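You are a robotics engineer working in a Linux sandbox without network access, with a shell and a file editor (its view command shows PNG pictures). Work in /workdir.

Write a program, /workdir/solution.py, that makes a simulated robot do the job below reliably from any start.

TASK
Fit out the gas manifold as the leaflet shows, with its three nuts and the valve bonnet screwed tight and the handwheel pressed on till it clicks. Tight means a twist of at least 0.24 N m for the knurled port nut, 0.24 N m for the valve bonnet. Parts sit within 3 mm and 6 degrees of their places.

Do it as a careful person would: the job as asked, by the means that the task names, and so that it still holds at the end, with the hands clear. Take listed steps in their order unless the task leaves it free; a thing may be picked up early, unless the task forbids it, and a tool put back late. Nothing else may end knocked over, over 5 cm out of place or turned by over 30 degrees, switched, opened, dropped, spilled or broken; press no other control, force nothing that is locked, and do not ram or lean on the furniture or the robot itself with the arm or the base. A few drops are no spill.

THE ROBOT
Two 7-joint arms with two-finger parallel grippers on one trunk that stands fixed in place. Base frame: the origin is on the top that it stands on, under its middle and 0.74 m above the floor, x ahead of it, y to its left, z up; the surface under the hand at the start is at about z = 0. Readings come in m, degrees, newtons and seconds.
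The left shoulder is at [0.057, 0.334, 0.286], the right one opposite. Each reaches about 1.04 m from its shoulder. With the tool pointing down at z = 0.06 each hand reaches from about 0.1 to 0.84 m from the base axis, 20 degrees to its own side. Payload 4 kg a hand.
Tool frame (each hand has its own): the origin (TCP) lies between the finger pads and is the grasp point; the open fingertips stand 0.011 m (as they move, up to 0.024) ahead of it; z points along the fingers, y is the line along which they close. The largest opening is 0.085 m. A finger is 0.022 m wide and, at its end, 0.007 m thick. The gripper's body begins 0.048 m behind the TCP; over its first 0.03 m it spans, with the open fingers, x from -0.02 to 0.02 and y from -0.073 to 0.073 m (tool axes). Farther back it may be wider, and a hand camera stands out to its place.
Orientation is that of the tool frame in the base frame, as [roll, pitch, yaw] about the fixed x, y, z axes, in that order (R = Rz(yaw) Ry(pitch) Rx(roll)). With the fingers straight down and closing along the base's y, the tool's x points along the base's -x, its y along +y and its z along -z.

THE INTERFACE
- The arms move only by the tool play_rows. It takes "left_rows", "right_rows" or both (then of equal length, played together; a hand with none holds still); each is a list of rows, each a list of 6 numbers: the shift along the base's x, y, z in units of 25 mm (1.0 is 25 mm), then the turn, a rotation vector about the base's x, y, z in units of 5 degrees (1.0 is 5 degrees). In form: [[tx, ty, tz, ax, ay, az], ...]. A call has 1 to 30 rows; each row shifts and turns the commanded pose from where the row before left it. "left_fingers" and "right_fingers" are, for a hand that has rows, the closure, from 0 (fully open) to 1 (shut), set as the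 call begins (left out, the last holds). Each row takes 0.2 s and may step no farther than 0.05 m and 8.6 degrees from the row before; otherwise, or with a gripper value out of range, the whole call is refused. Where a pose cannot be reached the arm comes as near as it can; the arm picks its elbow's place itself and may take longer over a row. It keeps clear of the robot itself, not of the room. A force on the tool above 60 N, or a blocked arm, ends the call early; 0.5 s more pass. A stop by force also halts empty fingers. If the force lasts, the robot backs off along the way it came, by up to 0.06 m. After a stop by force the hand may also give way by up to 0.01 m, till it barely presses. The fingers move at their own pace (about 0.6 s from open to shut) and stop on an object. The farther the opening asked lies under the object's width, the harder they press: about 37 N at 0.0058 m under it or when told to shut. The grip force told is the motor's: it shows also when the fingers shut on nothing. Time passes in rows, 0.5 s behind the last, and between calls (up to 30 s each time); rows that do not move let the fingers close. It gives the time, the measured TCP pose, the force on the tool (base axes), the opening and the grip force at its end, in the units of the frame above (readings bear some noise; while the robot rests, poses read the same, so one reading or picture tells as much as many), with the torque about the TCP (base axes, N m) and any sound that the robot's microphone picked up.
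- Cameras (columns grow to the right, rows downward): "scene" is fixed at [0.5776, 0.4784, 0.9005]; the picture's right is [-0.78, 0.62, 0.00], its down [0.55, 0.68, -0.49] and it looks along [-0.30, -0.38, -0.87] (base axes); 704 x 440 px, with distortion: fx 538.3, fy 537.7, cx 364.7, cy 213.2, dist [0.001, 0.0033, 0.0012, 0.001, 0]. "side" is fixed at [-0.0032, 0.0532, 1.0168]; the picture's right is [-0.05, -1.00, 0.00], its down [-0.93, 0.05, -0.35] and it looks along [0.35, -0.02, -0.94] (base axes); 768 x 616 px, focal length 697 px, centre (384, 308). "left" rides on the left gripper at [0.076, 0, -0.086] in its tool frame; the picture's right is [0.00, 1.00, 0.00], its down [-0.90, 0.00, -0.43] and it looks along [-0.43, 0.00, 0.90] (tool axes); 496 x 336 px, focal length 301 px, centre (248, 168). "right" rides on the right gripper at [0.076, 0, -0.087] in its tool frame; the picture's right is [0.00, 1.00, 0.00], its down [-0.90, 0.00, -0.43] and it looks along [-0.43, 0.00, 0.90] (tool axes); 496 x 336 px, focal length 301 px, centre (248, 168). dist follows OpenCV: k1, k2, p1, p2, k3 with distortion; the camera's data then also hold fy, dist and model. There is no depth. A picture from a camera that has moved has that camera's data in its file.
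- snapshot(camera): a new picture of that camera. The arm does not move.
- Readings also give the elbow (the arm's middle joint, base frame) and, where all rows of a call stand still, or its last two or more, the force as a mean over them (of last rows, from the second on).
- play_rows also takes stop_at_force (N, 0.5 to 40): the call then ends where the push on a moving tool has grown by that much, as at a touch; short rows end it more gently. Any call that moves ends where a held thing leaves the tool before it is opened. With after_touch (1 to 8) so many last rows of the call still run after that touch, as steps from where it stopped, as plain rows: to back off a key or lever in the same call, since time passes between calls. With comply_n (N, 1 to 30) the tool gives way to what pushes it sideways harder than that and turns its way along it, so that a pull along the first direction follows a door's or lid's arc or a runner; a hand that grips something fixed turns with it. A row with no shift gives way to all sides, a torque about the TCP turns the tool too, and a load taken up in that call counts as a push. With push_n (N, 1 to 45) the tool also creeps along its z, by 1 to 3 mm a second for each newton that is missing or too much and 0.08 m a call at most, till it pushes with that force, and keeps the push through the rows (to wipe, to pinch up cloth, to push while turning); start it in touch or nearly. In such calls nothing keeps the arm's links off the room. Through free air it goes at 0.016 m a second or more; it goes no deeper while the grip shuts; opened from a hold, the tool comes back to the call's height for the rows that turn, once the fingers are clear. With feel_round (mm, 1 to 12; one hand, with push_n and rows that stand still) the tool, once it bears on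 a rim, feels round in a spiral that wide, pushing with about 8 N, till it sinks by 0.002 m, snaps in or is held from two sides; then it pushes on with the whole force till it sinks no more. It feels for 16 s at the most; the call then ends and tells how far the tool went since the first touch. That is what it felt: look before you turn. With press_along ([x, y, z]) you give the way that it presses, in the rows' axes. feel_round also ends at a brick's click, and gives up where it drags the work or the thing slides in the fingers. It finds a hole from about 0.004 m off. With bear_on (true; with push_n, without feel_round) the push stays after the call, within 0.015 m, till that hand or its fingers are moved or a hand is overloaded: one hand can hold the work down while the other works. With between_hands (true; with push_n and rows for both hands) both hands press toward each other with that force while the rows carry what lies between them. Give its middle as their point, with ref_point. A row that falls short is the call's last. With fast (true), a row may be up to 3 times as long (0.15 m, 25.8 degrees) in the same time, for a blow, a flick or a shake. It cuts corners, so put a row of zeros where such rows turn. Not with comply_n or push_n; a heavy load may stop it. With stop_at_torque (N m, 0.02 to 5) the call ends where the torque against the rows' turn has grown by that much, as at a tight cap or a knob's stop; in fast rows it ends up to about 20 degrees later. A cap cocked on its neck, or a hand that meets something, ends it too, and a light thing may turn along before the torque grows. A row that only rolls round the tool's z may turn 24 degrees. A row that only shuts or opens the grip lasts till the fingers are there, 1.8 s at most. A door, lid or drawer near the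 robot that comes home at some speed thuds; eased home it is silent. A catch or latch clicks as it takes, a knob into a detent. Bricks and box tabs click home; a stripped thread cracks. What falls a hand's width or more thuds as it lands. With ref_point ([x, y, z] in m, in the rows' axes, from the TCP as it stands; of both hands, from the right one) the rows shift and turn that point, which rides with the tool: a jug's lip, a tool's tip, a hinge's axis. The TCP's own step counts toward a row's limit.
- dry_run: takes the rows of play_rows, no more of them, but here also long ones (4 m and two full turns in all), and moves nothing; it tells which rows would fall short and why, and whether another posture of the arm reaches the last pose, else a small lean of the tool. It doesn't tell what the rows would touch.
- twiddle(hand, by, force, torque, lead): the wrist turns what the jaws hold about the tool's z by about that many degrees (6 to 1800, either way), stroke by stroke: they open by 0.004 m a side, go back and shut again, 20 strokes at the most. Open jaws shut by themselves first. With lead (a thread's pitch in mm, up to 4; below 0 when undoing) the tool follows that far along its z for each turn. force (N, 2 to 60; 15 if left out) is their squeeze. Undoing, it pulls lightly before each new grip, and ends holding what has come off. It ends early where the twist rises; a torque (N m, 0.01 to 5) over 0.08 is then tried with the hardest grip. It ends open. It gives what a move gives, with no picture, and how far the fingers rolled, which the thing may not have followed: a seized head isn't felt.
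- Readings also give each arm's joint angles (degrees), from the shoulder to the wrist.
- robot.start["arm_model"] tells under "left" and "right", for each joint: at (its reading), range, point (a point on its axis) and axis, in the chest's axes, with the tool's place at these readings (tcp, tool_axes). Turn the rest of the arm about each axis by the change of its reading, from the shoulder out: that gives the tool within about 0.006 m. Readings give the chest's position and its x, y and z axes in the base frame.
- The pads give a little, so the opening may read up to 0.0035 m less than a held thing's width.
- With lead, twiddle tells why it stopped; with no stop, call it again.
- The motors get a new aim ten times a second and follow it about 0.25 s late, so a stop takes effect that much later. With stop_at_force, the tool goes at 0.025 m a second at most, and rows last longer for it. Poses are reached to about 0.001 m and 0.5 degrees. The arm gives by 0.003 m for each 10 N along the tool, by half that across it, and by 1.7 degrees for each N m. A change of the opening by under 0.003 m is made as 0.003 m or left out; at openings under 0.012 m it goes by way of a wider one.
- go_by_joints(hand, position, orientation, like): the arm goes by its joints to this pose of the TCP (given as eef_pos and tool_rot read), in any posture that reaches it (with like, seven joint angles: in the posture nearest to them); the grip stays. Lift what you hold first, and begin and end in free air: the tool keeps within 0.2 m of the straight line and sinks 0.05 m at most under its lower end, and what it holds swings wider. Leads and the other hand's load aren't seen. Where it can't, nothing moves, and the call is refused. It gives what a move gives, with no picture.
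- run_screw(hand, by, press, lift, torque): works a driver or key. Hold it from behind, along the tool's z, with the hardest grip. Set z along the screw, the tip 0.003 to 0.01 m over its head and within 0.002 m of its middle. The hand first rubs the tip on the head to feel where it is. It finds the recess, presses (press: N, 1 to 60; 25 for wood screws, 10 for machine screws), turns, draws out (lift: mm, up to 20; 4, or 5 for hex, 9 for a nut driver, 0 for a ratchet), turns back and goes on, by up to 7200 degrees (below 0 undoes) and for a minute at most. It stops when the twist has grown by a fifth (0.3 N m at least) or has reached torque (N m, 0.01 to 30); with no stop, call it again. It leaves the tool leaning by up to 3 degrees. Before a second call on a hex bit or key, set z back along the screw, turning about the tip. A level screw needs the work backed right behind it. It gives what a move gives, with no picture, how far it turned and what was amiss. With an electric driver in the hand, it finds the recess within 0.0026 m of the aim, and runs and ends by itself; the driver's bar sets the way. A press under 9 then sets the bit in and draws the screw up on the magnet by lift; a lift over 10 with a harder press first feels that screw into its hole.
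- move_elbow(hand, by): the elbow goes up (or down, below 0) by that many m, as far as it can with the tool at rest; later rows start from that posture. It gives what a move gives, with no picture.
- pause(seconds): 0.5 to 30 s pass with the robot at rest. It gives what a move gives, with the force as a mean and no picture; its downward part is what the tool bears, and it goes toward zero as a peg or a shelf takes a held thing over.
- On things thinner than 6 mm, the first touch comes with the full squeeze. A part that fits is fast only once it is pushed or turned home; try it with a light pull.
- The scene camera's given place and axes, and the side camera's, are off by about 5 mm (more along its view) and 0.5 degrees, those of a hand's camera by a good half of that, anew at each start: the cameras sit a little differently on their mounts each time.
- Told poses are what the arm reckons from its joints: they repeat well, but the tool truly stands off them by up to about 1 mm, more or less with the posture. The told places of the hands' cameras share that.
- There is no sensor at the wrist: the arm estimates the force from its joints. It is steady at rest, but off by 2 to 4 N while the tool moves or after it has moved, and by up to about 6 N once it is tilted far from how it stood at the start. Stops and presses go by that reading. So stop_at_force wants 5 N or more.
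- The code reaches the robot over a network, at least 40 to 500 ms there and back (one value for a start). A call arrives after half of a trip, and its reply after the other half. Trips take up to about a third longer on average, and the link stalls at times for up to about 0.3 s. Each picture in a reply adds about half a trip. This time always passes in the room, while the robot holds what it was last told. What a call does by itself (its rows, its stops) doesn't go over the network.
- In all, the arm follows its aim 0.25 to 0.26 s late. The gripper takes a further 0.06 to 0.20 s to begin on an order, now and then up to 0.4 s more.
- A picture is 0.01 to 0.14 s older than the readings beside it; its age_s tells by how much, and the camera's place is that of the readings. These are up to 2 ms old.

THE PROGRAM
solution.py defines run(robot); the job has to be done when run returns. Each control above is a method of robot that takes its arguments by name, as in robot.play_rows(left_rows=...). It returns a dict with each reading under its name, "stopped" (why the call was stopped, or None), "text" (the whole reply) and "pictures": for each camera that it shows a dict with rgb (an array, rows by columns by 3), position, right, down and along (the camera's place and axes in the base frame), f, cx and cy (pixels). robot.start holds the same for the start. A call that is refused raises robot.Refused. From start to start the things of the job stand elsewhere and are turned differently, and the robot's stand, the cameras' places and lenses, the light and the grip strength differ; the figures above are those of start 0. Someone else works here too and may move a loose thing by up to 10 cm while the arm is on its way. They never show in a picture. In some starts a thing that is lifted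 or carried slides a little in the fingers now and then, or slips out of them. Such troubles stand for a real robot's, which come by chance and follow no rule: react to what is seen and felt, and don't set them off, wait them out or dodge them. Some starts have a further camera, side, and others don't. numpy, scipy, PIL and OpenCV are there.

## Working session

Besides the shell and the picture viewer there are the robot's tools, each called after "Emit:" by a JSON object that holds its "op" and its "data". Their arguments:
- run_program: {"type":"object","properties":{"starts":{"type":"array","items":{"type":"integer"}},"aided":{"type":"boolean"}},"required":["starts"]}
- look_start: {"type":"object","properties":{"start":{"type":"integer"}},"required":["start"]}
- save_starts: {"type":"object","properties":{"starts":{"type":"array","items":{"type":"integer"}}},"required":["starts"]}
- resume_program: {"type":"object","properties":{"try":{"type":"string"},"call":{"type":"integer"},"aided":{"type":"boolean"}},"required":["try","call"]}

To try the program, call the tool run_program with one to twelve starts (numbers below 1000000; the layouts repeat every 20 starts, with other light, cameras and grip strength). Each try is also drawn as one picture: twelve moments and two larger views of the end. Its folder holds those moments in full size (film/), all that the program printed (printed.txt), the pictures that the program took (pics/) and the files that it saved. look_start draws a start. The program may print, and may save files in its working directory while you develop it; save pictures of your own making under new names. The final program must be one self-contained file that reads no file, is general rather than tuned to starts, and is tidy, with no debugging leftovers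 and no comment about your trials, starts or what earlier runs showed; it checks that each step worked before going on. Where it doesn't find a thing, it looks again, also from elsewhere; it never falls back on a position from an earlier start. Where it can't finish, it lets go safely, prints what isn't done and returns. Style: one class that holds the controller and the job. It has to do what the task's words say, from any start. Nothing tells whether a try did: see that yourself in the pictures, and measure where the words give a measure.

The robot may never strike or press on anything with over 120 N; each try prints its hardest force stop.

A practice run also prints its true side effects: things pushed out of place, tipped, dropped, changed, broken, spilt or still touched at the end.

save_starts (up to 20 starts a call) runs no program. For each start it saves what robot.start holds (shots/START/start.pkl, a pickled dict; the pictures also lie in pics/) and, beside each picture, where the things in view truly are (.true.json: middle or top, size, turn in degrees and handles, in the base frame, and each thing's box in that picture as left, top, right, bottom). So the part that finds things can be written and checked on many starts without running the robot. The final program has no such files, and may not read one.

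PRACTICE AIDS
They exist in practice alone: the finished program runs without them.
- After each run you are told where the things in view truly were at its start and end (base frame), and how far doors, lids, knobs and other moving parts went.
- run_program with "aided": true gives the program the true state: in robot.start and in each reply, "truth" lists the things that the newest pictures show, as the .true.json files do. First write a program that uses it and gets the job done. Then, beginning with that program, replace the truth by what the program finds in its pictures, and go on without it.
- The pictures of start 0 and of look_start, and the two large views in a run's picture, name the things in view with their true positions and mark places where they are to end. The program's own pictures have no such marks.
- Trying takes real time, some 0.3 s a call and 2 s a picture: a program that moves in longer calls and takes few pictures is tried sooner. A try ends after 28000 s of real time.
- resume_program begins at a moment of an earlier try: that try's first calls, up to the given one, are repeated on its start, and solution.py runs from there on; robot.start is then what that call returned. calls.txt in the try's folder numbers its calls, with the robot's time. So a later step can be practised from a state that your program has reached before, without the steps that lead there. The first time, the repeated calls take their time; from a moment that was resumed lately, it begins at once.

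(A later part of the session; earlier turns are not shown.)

```bash
cd /workdir; ls -ld --time-style=full-iso runs/017*; for d in runs/017*; do echo $d; cut -c1-170 $d/log.txt | grep "calibrated\|inspect\|direct\|Error\|skipped\|short\|STEP\|TRUTH"; done
```

```text
drwxr-xr-x 4 agent agent 4096 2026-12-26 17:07:43.588624544 +0000 runs/017_start1
drwxr-xr-x 4 agent agent 4096 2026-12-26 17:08:34.380626400 +0000 runs/017_start17
drwxr-xr-x 4 agent agent 4096 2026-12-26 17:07:42.648624510 +0000 runs/017_start18
drwxr-xr-x 4 agent agent 4096 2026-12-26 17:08:34.056626388 +0000 runs/017_start2
drwxr-xr-x 4 agent agent 4096 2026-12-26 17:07:50.308624789 +0000 runs/017_start3
drwxr-xr-x 4 agent agent 4096 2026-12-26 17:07:36.124624271 +0000 runs/017_start7
runs/017_start1
16 p7 30s calibrated left [-0.5823 2.3524 -4.8272] [ 0.3371 -0.1708 -0.2209] [ 0.4144 0.0298 -0.0001] -0.1360 0.6486 [152.417 156.4707 155.3555]
32 p13 62s calibrated right [ 0.1483 -3.2302 -0.4882] [-0.1319 -0.0474 0.1602] [ 0.415 0.0305 -0.0001] 0.1610 0.7287 [147.9824 152.8184 152.916 ]
69 p30 140s STEP 0
69 p30 140s TRUTH []
77 p33 155s inspected ferrule [0.1913 0.3493 0.0068] 3.1911e-05 [-0. -0. 1.] 0.5725 | TRUE [0.192, 0.349, 0.007] tilt 0 err [-0.7 0.3 -0.2]
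77 p33 155s  direct True
86 p36 172s inspected ferrule [0.1892 0.1239 0.0102] 87.5848 [-0.9988 0.0238 0.0421] 0.5581 | TRUE [0.189, 0.123, 0.01] tilt 90 err [0.2 0.9 0.2]
86 p36 172s  direct False
94 p39 189s inspected ferrule [ 0.2913 -0.0364 0.0169] 0.0002 [-0. -0. 1.] 0.7598 | TRUE [0.291, -0.037, 0.017] tilt 0 err [ 0.3 0.6 -0.1]
94 p39 189s  direct True
103 p42 213s inspected nut [0.1907 0.0192 0.0184] 20.3794 [-0.3482 0.007 0.9374] 0.7596 | TRUE [0.19, 0.019, 0.017] tilt 21 err [0.7 0.2 1.4]
103 p42 213s  direct True
113 p45 236s inspected nut [ 0.1825 -0.1969 0.012 ] 0.0002 [-0. 0. 1.] 0.7565 | TRUE [0.182, -0.197, 0.012] tilt 0 err [0.5 0.1 0. ]
113 p45 236s  direct True
116 p46 243s inspect: nothing at handwheel [ 0.4444 -0.2238 0.0188]
123 p49 256s inspected poppet [ 0.5007 -0.2635 0.0234] 0.0002 [-0. -0. 1.] 0.7419 | TRUE [0.5, -0.264, 0.024] tilt 0 err [ 0.7 0.5 -0.6]
123 p49 256s  direct True
130 p52 267s inspected bonnet [ 0.3621 -0.3461 0.0309] 0.0002 [0. 0. 1.] 0.5805 | TRUE [0.361, -0.346, 0.031] tilt 0 err [ 1.1 -0.1 -0.1]
130 p52 267s  direct True
137 p55 282s inspected nut [ 0.2671 -0.3236 0.0221] 0.0003 [ 0. -0. 1.] 0.6738 | TRUE [0.266, -0.323, 0.022] tilt 0 err [ 1.1 -0.6 0.1]
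137 p55 282s  direct True
runs/017_start17
16 p7 39s calibrated left [-0.9923 -2.1937 -2.2503] [ 0.1163 -0.153 0.2082] [ 0.3655 0.0299 -0.0001] -0.0840 0.7581 [146.7334 145.9878 144.7031]
30 p13 65s calibrated right [ 0.236 3.2468 -11.4151] [-0.1927 0.4783 0.4863] [ 0.3644 0.0299 -0.0001] -0.0927 0.7154 [122.9629 122.5469 118.9961]
69 p31 143s STEP 0
69 p31 143s TRUTH []
77 p34 157s inspected ferrule [0.1562 0.4067 0.0168] 0.0001 [0. 0. 1.] 0.6737 | TRUE [0.156, 0.406, 0.017] tilt 0 err [ 0.2 0.7 -0.2]
77 p34 157s  direct True
87 p37 181s inspected ferrule [0.1617 0.3194 0.017 ] 0.0001 [ 0. -0. 1.] 0.6508 | TRUE [0.161, 0.319, 0.017] tilt 0 err [ 0.7 0.4 -0. ]
87 p37 181s  direct True
94 p40 193s inspected ferrule [0.2044 0.1976 0.0168] 0.0001 [ 0. -0. 1.] 0.7018 | TRUE [0.204, 0.198, 0.017] tilt 0 err [ 0.4 -0.4 -0.2]
94 p40 193s  direct True
104 p43 218s inspected nut [ 0.1342 -0.0886 0.0121] 0.0001 [-0. -0. 1.] 0.7919 | TRUE [0.134, -0.088, 0.012] tilt 0 err [ 0.2 -0.6 0.1]
104 p43 218s  direct True
112 p46 235s inspected nut [0.1937 0.0923 0.0221] 0.0002 [-0. 0. 1.] 0.7401 | TRUE [0.193, 0.092, 0.022] tilt 0 err [0.7 0.3 0.1]
112 p46 235s  direct True
120 p49 252s inspected handwheel [ 0.3027 -0.2142 0.0192] 0.0001 [ 0. -0. 1.] 0.7015 | TRUE [0.303, -0.214, 0.019] tilt 0 err [-0.3 -0.2 0.2]
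120 p49 252s  direct True
127 p52 265s inspected nut [ 0.1417 -0.2825 0.0184] 20.8041 [-0.3549 0.0147 0.9348] 0.7464 | TRUE [0.142, -0.282, 0.018] tilt 22 err [-0.3 -0.5 0.4]
127 p52 265s  direct False
134 p55 281s inspected bonnet [ 0.3854 -0.348 0.031 ] 0.0002 [-0. 0. 1.] 0.6590 | TRUE [0.386, -0.348, 0.031] tilt 0 err [-0.6 0. 0. ]
134 p55 281s  direct True
142 p58 295s inspected poppet [ 0.498 -0.3249 0.007 ] 84.5004 [0.9952 0.0208 0.0958] 0.6365 | TRUE [0.499, -0.325, 0.007] tilt 90 err [-1. 0.1 0. ]
142 p58 295s  direct False
145 p59 299s inspect: nothing at ferrule [ 0.3921 -0.3293 0.0165]
runs/017_start18
16 p7 33s calibrated left [ 2.5962 -1.4842 -6.6461] [ 0.2633 -0.0525 0.2276] [ 0.4145 0.0298 -0.0001] -0.1192 0.6997 [127.0034 119.4878 109.1968]
32 p13 65s calibrated right [ 3.9505 1.2889 -2.3416] [ 0.0466 0.3887 -0.0726] [ 0.4148 0.0297 -0.0001] -0.0451 0.7079 [122.4165 117.5615 111.9912]
69 p30 141s STEP 0
69 p30 141s TRUTH [('anifold', [0.415, 0.03, 0.054])]
78 p33 158s inspected ferrule [0.1894 0.3888 0.0068] 0.0001 [0. 0. 1.] 0.6575 | TRUE [0.19, 0.388, 0.007] tilt 0 err [-0.6 0.8 -0.2]
78 p33 158s  direct False
85 p36 171s inspected ferrule [0.2964 0.3712 0.017 ] 3.7614e-05 [-0. -0. 1.] 0.6245 | TRUE [0.297, 0.371, 0.017] tilt 0 err [-0.6 0.2 -0. ]
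85 p36 171s  direct True
93 p39 188s inspected ferrule [0.2759 0.0581 0.0169] 0.0002 [-0. -0. 1.] 0.6206 | TRUE [0.276, 0.058, 0.017] tilt 0 err [-0.1 0.1 -0.1]
93 p39 188s  direct True
100 p42 199s inspected nut [0.2915 0.186 0.0222] 8.1793e-05 [ 0. -0. 1.] 0.6965 | TRUE [0.292, 0.186, 0.022] tilt 0 err [-0.5 -0. 0.2]
100 p42 199s  direct True
104 p43 207s inspect: nothing at poppet [0.5505 0.0737 0.0231]
111 p46 221s inspected nut [0.2189 0.114 0.0178] 147.3190 [ 0.2327 0.4873 -0.8417] 0.2494 | TRUE [0.216, 0.106, 0.022] tilt 0 err [ 2.9 8. -4.2]
119 p49 237s inspected bonnet [ 0.3795 -0.2485 0.031 ] 0.0001 [-0. 0. 1.] 0.5379 | TRUE [0.38, -0.248, 0.031] tilt 0 err [-0.5 -0.5 0. ]
119 p49 237s  direct True
126 p52 249s inspected poppet [ 0.4763 -0.3693 0.0135] 0.0001 [-0. -0. 1.] 0.6704 | TRUE [0.477, -0.369, 0.014] tilt 0 err [-0.7 -0.3 -0.5]
126 p52 249s  direct True
134 p55 262s inspected handwheel [ 0.546 -0.2887 0.0118] 18.4671 [0.3147 0.0358 0.9485] 0.6476 | TRUE [0.547, -0.288, 0.011] tilt 19 err [-1. -0.7 0.8]
134 p55 262s  direct False
141 p58 277s inspected nut [ 0.523 -0.3683 0.0193] 62.5164 [-0.0015 -0.8871 0.4615] 0.2298 | TRUE [0.19, -0.003, 0.017] tilt 21 err [ 333. -365.3 2.3]
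runs/017_start2
18 p7 33s calibrated left [-2.68 -0.0758 -1.8365] [ 0.0126 -0.43 0.3247] [ 0.4151 -0.0699 -0.0001] 0.0048 0.6393 [124.875 133.4922 136.0264]
32 p13 61s calibrated right [-1.3563 3.3488 1.6381] [ 0.0279 0.197 -0.1115] [ 0.4146 -0.069 -0. ] 0.2657 0.7480 [133.3008 133.8828 131.3086]
71 p31 143s STEP 0
71 p31 143s TRUTH []
79 p34 161s inspected ferrule [0.2875 0.0502 0.0168] 0.0002 [-0. -0. 1.] 0.6824 | TRUE [0.287, 0.05, 0.017] tilt 0 err [ 0.5 0.2 -0.2]
79 p34 161s  direct True
88 p37 180s inspected ferrule [ 0.2828 -0.017 0.0169] 0.0002 [-0. 0. 1.] 0.7505 | TRUE [0.283, -0.018, 0.017] tilt 0 err [-0.2 1. -0.1]
88 p37 180s  direct True
96 p40 199s inspected ferrule [0.1936 0.0561 0.012 ] 33.3672 [-0.55 -0.0045 0.8352] 0.6300 | TRUE [0.194, 0.056, 0.011] tilt 33 err [-0.4 0.1 1. ]
96 p40 199s  direct False
105 p43 217s inspected nut [ 0.1913 -0.0571 0.0181] 21.0166 [-0.3583 -0.0146 0.9335] 0.8015 | TRUE [0.191, -0.058, 0.018] tilt 21 err [0.3 0.9 0.1]
105 p43 217s  direct True
112 p46 230s inspected nut [ 0.2181 -0.2255 0.0222] 0.0001 [-0. 0. 1.] 0.7226 | TRUE [0.218, -0.226, 0.022] tilt 0 err [0.1 0.5 0.2]
112 p46 230s  direct True
119 p49 243s inspected nut [ 0.3185 -0.2962 0.0221] 0.0003 [-0. -0. 1.] 0.7622 | TRUE [0.318, -0.297, 0.022] tilt 0 err [0.5 0.8 0.1]
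119 p49 243s  direct True
126 p52 261s inspected poppet [ 0.4468 -0.3561 0.0234] 0.0001 [-0. 0. 1.] 0.7254 | TRUE [0.446, -0.357, 0.024] tilt 0 err [ 0.8 0.9 -0.6]
126 p52 261s  direct True
133 p55 274s inspected bonnet [ 0.4442 -0.4752 0.0264] 21.3754 [-0.0038 -0.3645 0.9312] 0.6208 | TRUE [0.443, -0.476, 0.026] tilt 22 err [1.2 0.8 0.4]
133 p55 274s  direct True
141 p58 293s inspected handwheel [ 0.527 -0.402 0.0192] 0.0003 [ 0. -0. 1.] 0.7172 | TRUE [0.526, -0.403, 0.019] tilt 0 err [1. 1. 0.2]
141 p58 293s  direct True
144 p59 300s inspect: nothing at ferrule [ 0.4587 -0.4581 0.0165]
runs/017_start3
16 p7 28s calibrated left [-2.8026 -1.7774 1.1261] [-0.176 -0.2757 0.2498] [ 0.365 -0.0191 -0.0001] 0.1762 0.7415 [141.8828 140.8613 140.9688]
31 p13 60s calibrated right [1.2865 1.2144 2.8576] [-0.3837 0.0688 0.089 ] [ 0.3646 -0.0203 -0.0001] 0.0475 0.6895 [147.2461 148.5273 150. ]
68 p30 142s STEP 0
68 p30 142s TRUTH []
76 p33 158s inspected ferrule [0.2442 0.3247 0.0169] 0.0002 [ 0. -0. 1.] 0.7258 | TRUE [0.245, 0.324, 0.017] tilt 0 err [-0.8 0.7 -0.1]
76 p33 158s  direct True
83 p36 169s inspected ferrule [0.2284 0.1566 0.0169] 0.0001 [ 0. -0. 1.] 0.7199 | TRUE [0.229, 0.156, 0.017] tilt 0 err [-0.6 0.6 -0.1]
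83 p36 169s  direct True
90 p39 185s inspected ferrule [0.1267 0.1555 0.0069] 7.1564e-05 [-0. -0. 1.] 0.6236 | TRUE [0.127, 0.155, 0.007] tilt 0 err [-0.3 0.5 -0.1]
90 p39 185s  direct True
97 p42 197s inspected nut [0.2331 0.1075 0.0222] 0.0001 [-0. -0. 1.] 0.6817 | TRUE [0.233, 0.107, 0.022] tilt 0 err [0.1 0.5 0.2]
97 p42 197s  direct True
107 p45 222s inspected nut [ 0.1681 -0.1135 0.0222] 0.0001 [ 0. -0. 1.] 0.6684 | TRUE [0.168, -0.113, 0.022] tilt 0 err [ 0.1 -0.5 0.2]
107 p45 222s  direct True
114 p48 237s inspected nut [ 0.1619 -0.2414 0.0222] 0.0001 [0. 0. 1.] 0.6991 | TRUE [0.162, -0.241, 0.022] tilt 0 err [-0.1 -0.4 0.2]
114 p48 237s  direct True
121 p51 258s inspected poppet [ 0.4786 -0.2762 0.0235] 0.0002 [-0. 0. 1.] 0.6694 | TRUE [0.479, -0.276, 0.024] tilt 0 err [-0.4 -0.2 -0.5]
121 p51 258s  direct True
128 p54 269s inspected bonnet [ 0.4645 -0.3667 0.0311] 0.0004 [-0. 0. 1.] 0.5560 | TRUE [0.465, -0.367, 0.031] tilt 0 err [-0.5 0.3 0.1]
128 p54 269s  direct True
136 p57 288s inspected handwheel [ 0.3495 -0.4245 0.0113] 18.2188 [-0.015 -0.3123 0.9499] 0.6860 | TRUE [0.35, -0.425, 0.011] tilt 16 err [-0.5 0.5 0.3]
136 p57 288s  direct True
runs/017_start7
16 p7 30s calibrated left [ 2.7561 0.5534 -0.337 ] [ 0.2903 -0.4203 0.5347] [ 0.4143 -0.1197 -0.0001] -0.1816 0.7010 [145.6719 143.5312 137.9766]
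30 p13 59s calibrated right [ 0.0866 -0.9593 1.4116] [-0.1656 0.5628 -0.1375] [ 0.415 -0.1197 -0.0001] -0.0102 0.6354 [135.5664 125.4688 116.7031]
65 p29 133s STEP 0
65 p29 133s TRUTH []
74 p32 149s inspected ferrule [0.2922 0.2495 0.0169] 0.0002 [-0. -0. 1.] 0.6855 | TRUE [0.293, 0.249, 0.017] tilt 0 err [-0.8 0.5 -0.1]
74 p32 149s  direct True
81 p35 162s inspected ferrule [0.308 0.1973 0.0169] 0.0001 [-0. -0. 1.] 0.6927 | TRUE [0.309, 0.197, 0.017] tilt 0 err [-1. 0.3 -0.1]
81 p35 162s  direct True
89 p38 179s inspected ferrule [ 0.2443 -0.0316 0.0168] 0.0001 [-0. -0. 1.] 0.6141 | TRUE [0.244, -0.032, 0.017] tilt 0 err [ 0.3 0.4 -0.2]
89 p38 179s  direct True
96 p41 194s inspected nut [ 0.2651 -0.0812 0.0222] 0.0001 [-0. -0. 1.] 0.6487 | TRUE [0.265, -0.082, 0.022] tilt 0 err [0.1 0.8 0.2]
96 p41 194s  direct True
103 p44 209s inspected nut [ 0.225 -0.2115 0.0222] 0.0001 [-0. -0. 1.] 0.6413 | TRUE [0.225, -0.212, 0.022] tilt 0 err [-0. 0.5 0.2]
103 p44 209s  direct True
112 p47 228s inspected nut [ 0.2172 -0.4357 0.0222] 0.0001 [ 0. -0. 1.] 0.6691 | TRUE [0.217, -0.436, 0.022] tilt 0 err [0.2 0.3 0.2]
112 p47 228s  direct True
119 p50 241s inspected poppet [ 0.3347 -0.418 0.0234] 0.0002 [-0. -0. 1.] 0.6462 | TRUE [0.334, -0.418, 0.024] tilt 0 err [ 0.7 0. -0.6]
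119 p50 241s  direct True
127 p53 259s inspected bonnet [ 0.5938 -0.4042 0.017 ] 127.6563 [ 0.562 0.5576 -0.6109] 0.5042 | TRUE [0.594, -0.404, 0.015] tilt 127 err [-0.2 -0.2 2. ]
127 p53 259s  direct False
134 p56 272s inspected handwheel [ 0.5 -0.4831 0.0192] 0.0003 [-0. -0. 1.] 0.6472 | TRUE [0.5, -0.483, 0.019] tilt 0 err [ 0. -0.1 0.2]
134 p56 272s  direct True
```

```bash
cd /workdir; ls; wc -l src/*.py; cat build.py; cat dev.py
```

```text
build.py
collect.py
dev.py
ed.py
explore_lib.py
fk.py
lg.sh
off.py
old_head.py
pics
pics.py
runs
shots
show.py
solution.py
src
start0
t1.py
t2.py
t3.py
t4.py
t5.py
t6.py
tmp
tools.py
under.py
x1.py
x2.py
  192 src/00_head.py
   96 src/10_shapes.py
  254 src/15_motion.py
  263 src/20_vision.py
  286 src/30_find.py
  262 src/40_handle.py
  256 src/50_job.py
 1609 total
import sys,glob
src=''.join(open(f).read() for f in sorted(glob.glob('/workdir/src/*.py')))
if len(sys.argv)>1 and sys.argv[1]=='final':
    src=''.join(l for l in src.splitlines(True) if not l.rstrip().endswith('# DEV'))
else:
    src+=open('/workdir/dev.py').read()
    if len(sys.argv)>1 and sys.argv[1]=='resume':
        import pickle
        with open(glob.glob(f'/workdir/runs/{sys.argv[2]}*/states.pkl')[0],'rb') as f:
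            while True:
                st=pickle.load(f)
                if st[0]==int(sys.argv[3]): break
        src+=f'_STATE={pickle.dumps(st)!r}\n'
    elif len(sys.argv)>1: src+=open(sys.argv[1]).read()
compile(src,'solution.py','exec')
open('/workdir/solution.py','w').write(src); print(len(src.splitlines()),'lines')


# ---- development wrapper: logs only, the truth is never given to the job
import pickle, time, traceback, re as _re
np.set_printoptions(precision=4, suppress=True, linewidth=250)
_NAMES = {"ring's hole": 'ring', 'ring': 'ring', 'ferrule': 'ferrule', 'copper pipe': 'copper', 'ceramic tube': 'ceramic', 'blanking rod': 'rod', 'nut': 'nut', 'poppet': 'poppet', 'bonnet': 'bonnet', 'handwheel': 'handwheel', 'port': 'manifold', 'vent': 'manifold'}
class _Spy:
    def __init__(s, robot):
        s.r = robot; s.start = robot.start if 'left_eef_pos' in robot.start else robot.pause(seconds=0.5); s.Refused = robot.Refused; s.truth = robot.start.get('truth') or []; s.n = 0; s.t = 0; s.tn = 0
    def __getattr__(s, name):
        def call(**k):
            s.n += 1
            r = getattr(s.r, name)(**k)
            s.t = r.get('time', s.t)
            if r.get('truth'): s.truth = r['truth']; s.tn = s.n
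            heard = [l for l in r['text'].split('\n') if 'heard' in l]
            if r['stopped'] or heard:
                with open('log.txt', 'a') as f: print(f'   [{s.n} {name}]', str(r['stopped'])[:110], heard, file=f)
            return r
        return call
def _log(self, *a):
    if a[0] == 'STEP':
        with open('states.pkl', 'ab') as f: pickle.dump((self.robot.n, {k: v for k, v in self.__dict__.items() if k not in ('robot', 'reading', 'prepare', 'take_inventory')}), f)
    t = ' '.join(str(x) for x in a)
    t = _re.sub(r'np\.(float|int)\d+\(([^)]*)\)', r'\2', t)
    t = _re.sub(r'(\d\.\d{4})\d+', r'\1', t)
    with open('log.txt', 'a') as f: print(f'{self.robot.n} p{len(_VIEWS)} {self.robot.t:.0f}s', _re.sub(' +', ' ', t), file=f)
_VIEWS = []
def _keep(self, view, picture):
    ok, png = cv2.imencode('.jpg', picture['rgb'], [cv2.IMWRITE_JPEG_QUALITY, 97, cv2.IMWRITE_JPEG_SAMPLING_FACTOR, cv2.IMWRITE_JPEG_SAMPLING_FACTOR_444])
    _VIEWS.append(1)
    with open('views.pkl', 'ab') as f:
        pickle.dump(dict(n=self.robot.n, hand=view.hand, pic={k: v for k, v in picture.items() if k != 'rgb'}, jpg=png, opening=view.opening, tcp=view.tcp, truth=self.robot.truth,
            state=dict(mount=self.mount, white=self.white, kit_origin=self.kit_origin, kit_yaw=self.kit_yaw, aim=self.aim,
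                 loose=[(t.kind, t.centre, t.axis, t.stand and (t.stand.kind, t.stand.centre), t.score) for t in self.loose], fitted={p: [(t.kind, t.centre) for t in v] for p, v in self.fitted.items()},
                 held={h: v and (v.kind, v.centre, v.axis, v.width) for h, v in self.held.items()})), f)
def _near(self, kind, p):
    c = [t for t in self.robot.truth if _NAMES[kind] in t['name']]
    return min(c, key=lambda t: np.linalg.norm(np.array(t['centre']) - p)) if c else None
def _check(self, thing):
    t = _near(self, thing.kind, thing.centre)
    return '' if t is None else f"| TRUE {t['centre']} tilt {t.get('tilt')} err {((thing.centre - t['centre']) * 1000).round(1)}"
def _check_held(self, hand):
    t = _near(self, self.held[hand].kind, self.position(hand))
    return '' if t is None else f"| TRUE held {(t['centre'] - self.position(hand)) @ self.orientation(hand)} tilt {t.get('tilt')} age {self.robot.n - self.robot.tn}"
def _check_line(self, hand, port, thing=None):
    t = _near(self, (thing or self.held[hand]).kind, self.position(hand))
    return '' if t is None else f"| TRUE {t['centre']} tilt {t.get('tilt')} yaw {t['yaw']} age {self.robot.n - self.robot.tn}"
ManifoldJob.log, ManifoldJob.keep, ManifoldJob.check, ManifoldJob.check_held, ManifoldJob.check_line = _log, _keep, _check, _check_held, _check_line
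def run(robot):
    job = ManifoldJob(_Spy(robot))
    if '_STATE' in globals():
        job.robot.n, state = pickle.loads(_STATE); job.__dict__.update(state)
        job.prepare = job.take_inventory = lambda: None
        job.reading = job.robot.pause(seconds=0.5)
        for t in job.loose + sum(job.fitted.values(), []): t.shape = SHAPES[t.kind]
        for k, v in ManifoldJob(job.robot).__dict__.items(): job.__dict__.setdefault(k, v)
    try: job.run()
    except Exception:
        job.log(traceback.format_exc()); raise
    job.log('END cpu', time.process_time())
```

```bash
cd /workdir; cat src/00_head.py src/10_shapes.py
```

```text
"""Fit out the gas manifold: rings, ferrules, tubes, nuts, poppet, bonnet and handwheel.

Everything is found with the two hand cameras, by fitting models of the round parts to the edges
in the pictures.  Lengths are in metres and angles in degrees.  A tool pose is the array
(x, y, z, heading, pitch): the fingers point down, tipped by pitch about their closing line and
then turned by heading about the vertical.  A body is a kind of thing with a centre and an axis.
A step that fails raises RuntimeError; the job then tidies up and tries that part again.
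"""
import itertools
from types import SimpleNamespace

import cv2
import numpy as np
from scipy.spatial.transform import Rotation

UP = np.array([0.0, 0.0, 1.0])

# The robot.
SIDE = {"left": 1, "right": -1}
OTHER = {"left": "right", "right": "left"}
SHOULDER = {"left": np.array([0.06, 0.33, 0.286]), "right": np.array([0.06, -0.33, 0.286])}
READY = {hand: np.array([0.39, 0.40 * side, 0.21, 50.0 * side, 0.0]) for hand, side in SIDE.items()}
UPPER_ARM, FOREARM, WRIST_TO_TCP = 0.4208, 0.3143, 0.31
JOINT_LOW = np.array([-150, 1, -1, 20, -120, 10, -167])
JOINT_HIGH = np.array([150, 110, 1, 143, 120, 113, 167])
MAST = [((-0.11, -0.05, 0.0), (0.05, 0.05, 0.8)), ((0.0, -0.03, 0.07), (0.088, 0.03, 0.115))]
FULL_OPENING = 0.085
HALF_PAD = 0.011
CAMERA_PLACE = np.array([0.0763, 0.0, -0.0861])
CAMERA_AXES = np.array([[0.0, 1.0, 0.0], [-0.9027, 0.0, -0.4303], [-0.4303, 0.0, 0.9027]])
STILL = [0.0] * 6
BACK_OFF = 0.045

# Edge fitting; step and noise are in pixels, a score is the mean strength of the edges met.
EDGE_STEP = 0.5
EDGE_NOISE = 1.5
GOOD_SCORE = 0.36
# The tool's heading and pitch, the slant of the view and its place along the manifold.
CALIBRATION_VIEWS = ((0, -15, 35, 0.0), (0, 15, 0, -0.1), (0, 15, 0, 0.1), (90, 0, 20, 0.0),
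                     (180, 0, 20, 0.05), (180, 25, 0, -0.05))
# Where a target may lie in a picture, right and down from its middle, clear of the fingers.
PICTURE_PLACES = (*itertools.product((-0.45, 0.0, 0.45), (-0.34, -0.12)), (0.0, 0.1))
# Distance and slant of the views; each search takes the next.
SURVEY_VIEWS = ((0.32, 0), (0.29, 0), (0.30, 30))

# The kit, in the frame of the manifold: origin on the bench under its middle, y along it.
PORT_TOP = 0.098
PORTS = {"GAS": 0.12, "PROBE": 0.04, "BLANK": -0.04, "VENT": -0.12}
PEGS = [(-0.055, 0.23, 0.021), (-0.055, 0.285, 0.021), (-0.055, 0.34, 0.021)]
RACK_HOLES = [(0.045, 0.238, 0.049), (0.045, 0.29, 0.049), (0.045, 0.342, 0.049)]
BOARD = ((-0.21, -0.39, 0.0), (0.12, 0.39, 0.01))
LABEL = ((-0.21, -0.075, 0.01), (-0.19, 0.075, 0.01))
PLATE = ((-0.05, -0.17, 0.0), (0.05, 0.17, 0.02))
PIPE = ((-0.022, -0.185, 0.034), (0.022, 0.185, 0.078))
RACK = ((0.03, 0.215, 0.0), (0.06, 0.37, 0.03))
LEAFLET = ((0.125, -0.215, 0.0), (0.30, 0.215, 0.28))
SHELF = ((0.19, -1.0, 0.42), (0.5, 1.0, 0.8))
WORK_AREA = ((-0.31, -0.5, -1.0), (0.24, 0.52, 1.0))
WALLS = [((0.32, -1.0, 0.0), (0.5, 1.0, 1.0)), ((-0.6, 0.70, 0.0), (0.5, 1.0, 1.0))]

# The leaflet's steps, in order.
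TUBES = {"GAS": "copper pipe", "PROBE": "ceramic tube", "BLANK": "blanking rod"}
STEPS = ([("ring", port) for port in TUBES] + [("ferrule", port) for port in TUBES]
         + [(tube, port) for port, tube in TUBES.items()] + [("nut", port) for port in TUBES]
         + [("poppet", "VENT"), ("bonnet", "VENT"), ("handwheel", "VENT")])
SCATTERED = ("ferrule", "nut", "poppet", "bonnet", "handwheel")
THREADED = ("nut", "bonnet")
THREAD_TURN, STROKE = 1080, 280
TIGHT = 0.28


def unit(vector):
    return vector / np.maximum(np.linalg.norm(vector, axis=-1, keepdims=True), 1e-12)


def dot(first, second):
    return (first * second).sum(-1)


def wrap(degrees):
    return (degrees + 180) % 360 - 180


def tilt_of(axis):
    return np.degrees(np.arccos(np.clip(axis[..., 2], -1, 1)))


def about(axis, degrees):
    return Rotation.from_rotvec(np.asarray(axis) * degrees, degrees=True).as_matrix()


def combinations(*ranges):
    return np.array(list(itertools.product(*ranges)), float)


def grid(reach, step, heights=(0.0,)):
    """Shifts on a level square grid, repeated at the given heights."""
    line = np.arange(-reach, reach + step / 2, step)
    return combinations(line, line, heights)


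def cross_axes(axis):
    """Two unit vectors at right angles to the axis and to each other."""
    first = unit(np.cross(axis, (1.0, 0.0, 0.0) if abs(axis[0]) < 0.9 else (0.0, 1.0, 0.0)))
    return first, np.cross(axis, first)


def corners(box):
    return combinations(*zip(*box))


def box_distance(points, box):
    low, high = np.array(box)
    beyond = np.maximum(low - points, points - high)
    return np.linalg.norm(np.maximum(beyond, 0), axis=-1) + np.minimum(beyond.max(axis=-1), 0)


def tool_axes(poses):
    """Columns: the tool's x, y and z in the base frame."""
    return Rotation.from_euler("ZY", poses[..., 3:], degrees=True).as_matrix() * (-1, 1, -1)


def shifted(poses, shift):
    moved = np.array(poses, float)
    moved[..., :3] += shift
    return moved


def poses_placing(tool_point, places, angles):
    """The poses with these headings and pitches that bring a point of the tool to the places."""
    poses = np.concatenate([np.zeros(np.shape(angles)[:-1] + (3,)), angles], axis=-1)
    return shifted(poses, places - dot(tool_axes(poses), np.asarray(tool_point)[..., None, :]))


def between(start, end, step, turn):
    """Evenly spaced poses after start, up to end."""
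    count = max(np.linalg.norm((end - start)[:3]) / step, np.linalg.norm((end - start)[3:]) / turn)
    return np.linspace(start, end, max(int(np.ceil(count)), 1) + 1)[1:]


def posture(hand, poses):
    """Joint angles and elbow place of an arm that takes the poses with its elbow highest."""
    mirror = np.array([1, SIDE[hand], 1])
    axes = tool_axes(poses)
    tool_x, tool_z = axes[..., 0] * mirror, axes[..., 2] * mirror
    span = poses[..., :3] * mirror - WRIST_TO_TCP * tool_z - SHOULDER["left"]
    length, out = np.linalg.norm(span, axis=-1), unit(span * (1, 1, 0))
    bend = np.arccos(np.clip((length ** 2 - UPPER_ARM ** 2 - FOREARM ** 2)
                             / (2 * UPPER_ARM * FOREARM), -1, 1))
    lean = (np.arccos(span[..., 2] / length)
            - np.arctan2(FOREARM * np.sin(bend), UPPER_ARM + FOREARM * np.cos(bend)))
    upper, fore, under = (np.sin(angle)[..., None] * out + np.cos(angle)[..., None] * UP
                          for angle in (lean, lean + bend, lean + bend + np.pi / 2))
    hinge = unit(np.cross(fore, tool_z))
    joints = [-np.arctan2(out[..., 1], out[..., 0]), lean, 0 * lean, bend,
              np.arctan2(dot(tool_z, np.cross(UP, out)), dot(tool_z, under)),
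              np.arccos(np.clip(dot(tool_z, fore), -1, 1)),
              np.arctan2(-dot(tool_x, hinge), -dot(tool_x, np.cross(hinge, tool_z)))]
    return np.degrees(np.stack(joints, axis=-1)), (SHOULDER["left"] + UPPER_ARM * upper) * mirror


def tip_reach(opening):
    """How far the fingertips stand ahead of the TCP at an opening."""
    swing = 0.0376 - (FULL_OPENING - opening) / 2
    return 0.011 + 0.97 * (np.sqrt(0.0571 ** 2 - swing ** 2) - 0.043)


def tool_balls(opening):
    """Balls (x, y, z, radius) that cover the fingers, the gripper and the wrist."""
    pad, tip = opening / 2, tip_reach(opening)
    quarter = [(0.0105, pad + 0.0005, tip - 0.0005, 0.0005),
               (0.0105, pad + 0.007, tip - 0.0005, 0.0005),
               (0.0, pad + 0.0035, tip - 0.0035, 0.0035), (0.006, pad + 0.006, tip - 0.011, 0.006),
               (0.0, pad + 0.013, tip - 0.024, 0.013), (0.0, pad + 0.018, tip - 0.045, 0.018),
               (0.0, 0.05, -0.06, 0.024), (0.0, 0.02, -0.07, 0.022), (0.0, 0.0, -0.095, 0.046)]
    balls = [np.multiply(ball, (x, y, 1, 1)) for ball in quarter for x in (1, -1) for y in (1, -1)]
    balls += [(0.0, 0.0, z, 0.05) for z in np.linspace(-0.14, -WRIST_TO_TCP, 5)]
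    for y in (1, -1):
        balls += [(0.081, 0.01 * y, -0.092, 0.031), (0.05, 0.028 * y, -0.165, 0.026),
                  (-0.052, 0.008 * y, -0.09, 0.026)]
    return np.unique(np.array(balls) + 0.0, axis=0)


def arm_balls(hand, poses, opening):
    """Centres and radii of balls that cover an arm from its elbow on, at each of the poses."""
    balls, axes = tool_balls(opening), tool_axes(poses)
    wrist, elbow = poses[:, :3] - WRIST_TO_TCP * axes[..., 2], posture(hand, poses)[1]
    centres = np.concatenate([poses[:, None, :3] + balls[:, :3] @ axes.transpose(0, 2, 1),
                              np.linspace(elbow, wrist, 4, endpoint=False, axis=1)], axis=1)
    return centres, np.r_[balls[:, 3], 0.09, 0.075, 0.065, 0.06]


def shape(outline, creases=(), colour=None, unseen=(), seat=0.0, pinch=0.0, sinks=0.0):
    """A solid of revolution from its section, given in mm as (radius, height) counter-clockwise.

    The corners listed in creases show as edges even against the thing itself; those in unseen
    never do.  For a part, seat is the height of its centre when fitted, sinks how far above that
    it is let go, and pinch how far above its centre the fingertips go.
    """
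    section = np.array(outline, float) / 1000
    sides = np.roll(section, -1, axis=0) - section
    filled = cv2.fillPoly(np.zeros((400, 120), np.uint8),
                          [np.round(section * 4000 + (0, 200)).astype(np.int32)], 1)
    return SimpleNamespace(
        section=section, normals=unit(sides[:, ::-1] * (1, -1)), creases=creases, unseen=unseen,
        colour=colour, solid=cv2.erode(filled, np.ones((3, 3))) > 0, radius=section[:, 0].max(),
        foot=section[:, 1].min(), top=section[:, 1].max(), seat=seat, rest=seat + sinks, pinch=pinch)


def tube(bore, colour):
    return shape([(bore, -38.6), (5.85, -38.6), (5.85, 38.6), (bore, 38.6)], (0, 1, 2, 3), colour,
                 seat=0.111, pinch=0.012)


CORD = [(8.0 + 1.5 * np.cos(angle), 1.5 * np.sin(angle)) for angle in np.radians(range(0, 360, 30))]
SHAPES = {
    "arm base": shape([(0, -170), (48, -170), (48, 170), (0, 170)]),
    "peg": shape([(0, -11), (8, -11), (8, -2), (5.4, -2), (5.4, 3), (0, 3)]),
    "rack hole": shape([(6.5, -39), (15, -39), (15, -19), (6.5, -19)]),
    "port": shape([(6.3, -40), (13.2, -40), (13.2, -12), (13.2, -0.1), (10.3, -0.3), (10.3, -6),
                   (6.3, -6)], (3, 4, 6), unseen=(0, 1, 2)),
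    "vent": shape([(7.25, -40), (13.2, -40), (13.2, -12), (13.2, -0.1), (7.25, -0.3)], (3, 4),
                  "brass", unseen=(0, 1, 2)),
    "ring": shape(CORD, (), "green", seat=0.094, pinch=-0.003, sinks=0.008),
    "ring's hole": shape(CORD, (), "green", unseen=(9, 10, 11, 0, 1, 2, 3)),
    "ferrule": shape([(6.2, -6.4), (9.75, -6.3), (9.75, 6.5), (6.2, 6.6)], (0, 1, 2, 3), "brass",
                     seat=0.103, pinch=-0.002),
    "copper pipe": tube(4.6, "copper"),
    "ceramic tube": tube(3.0, "white"),
    "blanking rod": tube(0.0, "black"),
    "nut": shape([(14.4, -11.7), (17.75, -11.7), (17.75, 11.4), (6.3, 11.8), (6.3, 6.5),
                  (14.4, 6.5)], (0, 1, 2, 3), seat=0.102, pinch=-0.008, sinks=0.0045),
    "poppet": shape([(0, -13), (6.9, -13), (6.9, 13.1), (0, 13.1)], (1, 2), "blue",
                    seat=0.0955, pinch=0.0045),
    "bonnet": shape([(14.4, -20.6), (17.75, -20.6), (17.75, 2.4), (7.9, 2.4), (7.9, 8.8), (4, 8.8),
                     (4, 20.5), (0, 20.5), (0, -1), (14.4, -1)], (0, 1, 2, 4, 6), "brass",
                    seat=0.110, pinch=-0.016, sinks=0.0045),
    "handwheel": shape([(4.2, -8.8), (16, -8.8), (20, -5.5), (20.6, 8.8), (0, 8.8), (0, 3),
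                        (4.2, 3)], (0, 3), "red", seat=0.128, pinch=-0.005),
}
EITHER_WAY_UP = ("ring", "ferrule", "poppet", *TUBES.values())


def body(kind, centre, axis=UP, stand=None):
    """A thing somewhere; stand is the peg or rack hole that it is kept in, if any."""
    return SimpleNamespace(kind=kind, shape=SHAPES[kind], centre=np.array(centre, float),
                           axis=unit(np.array(axis, float)), stand=stand, score=0.0)


def radius_and_height(thing, points):
    offset = points - thing.centre
    height = offset @ thing.axis
    return np.sqrt(np.maximum(dot(offset, offset) - height ** 2, 0)), height


def inside(thing, points):
    radius, height = radius_and_height(thing, points)
    rows = np.clip(np.round(height * 4000) + 200, 0, 399).astype(int)
    return thing.shape.solid[rows, np.minimum(np.round(radius * 4000), 119).astype(int)]


def body_distance(points, thing):
    """Distance from the points to the cylinder round a thing."""
    form = thing.shape
    return box_distance(np.stack(radius_and_height(thing, points), axis=-1),
                        ((-form.radius, form.foot), (form.radius, form.top)))


def rim_points(thing):
    """Points round the corners of a thing's section."""
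    first, second = cross_axes(thing.axis)
    out = np.array([np.cos(angle) * first + np.sin(angle) * second
                    for angle in np.radians(np.arange(0, 360, 45))])
    return np.concatenate([thing.centre + radius * out + height * thing.axis
                           for radius, height in thing.shape.section])


def resting_height(form, tilt):
    """How high the centre of a thing that leans by tilt stands above its lowest point."""
    angle = np.radians(tilt)
    return (form.section @ (abs(np.sin(angle)), -np.cos(angle))).max() + 0.0004


def apart(first, second):
    """Level distance between points."""
    return np.linalg.norm(first[..., :2] - second[..., :2], axis=-1)
```

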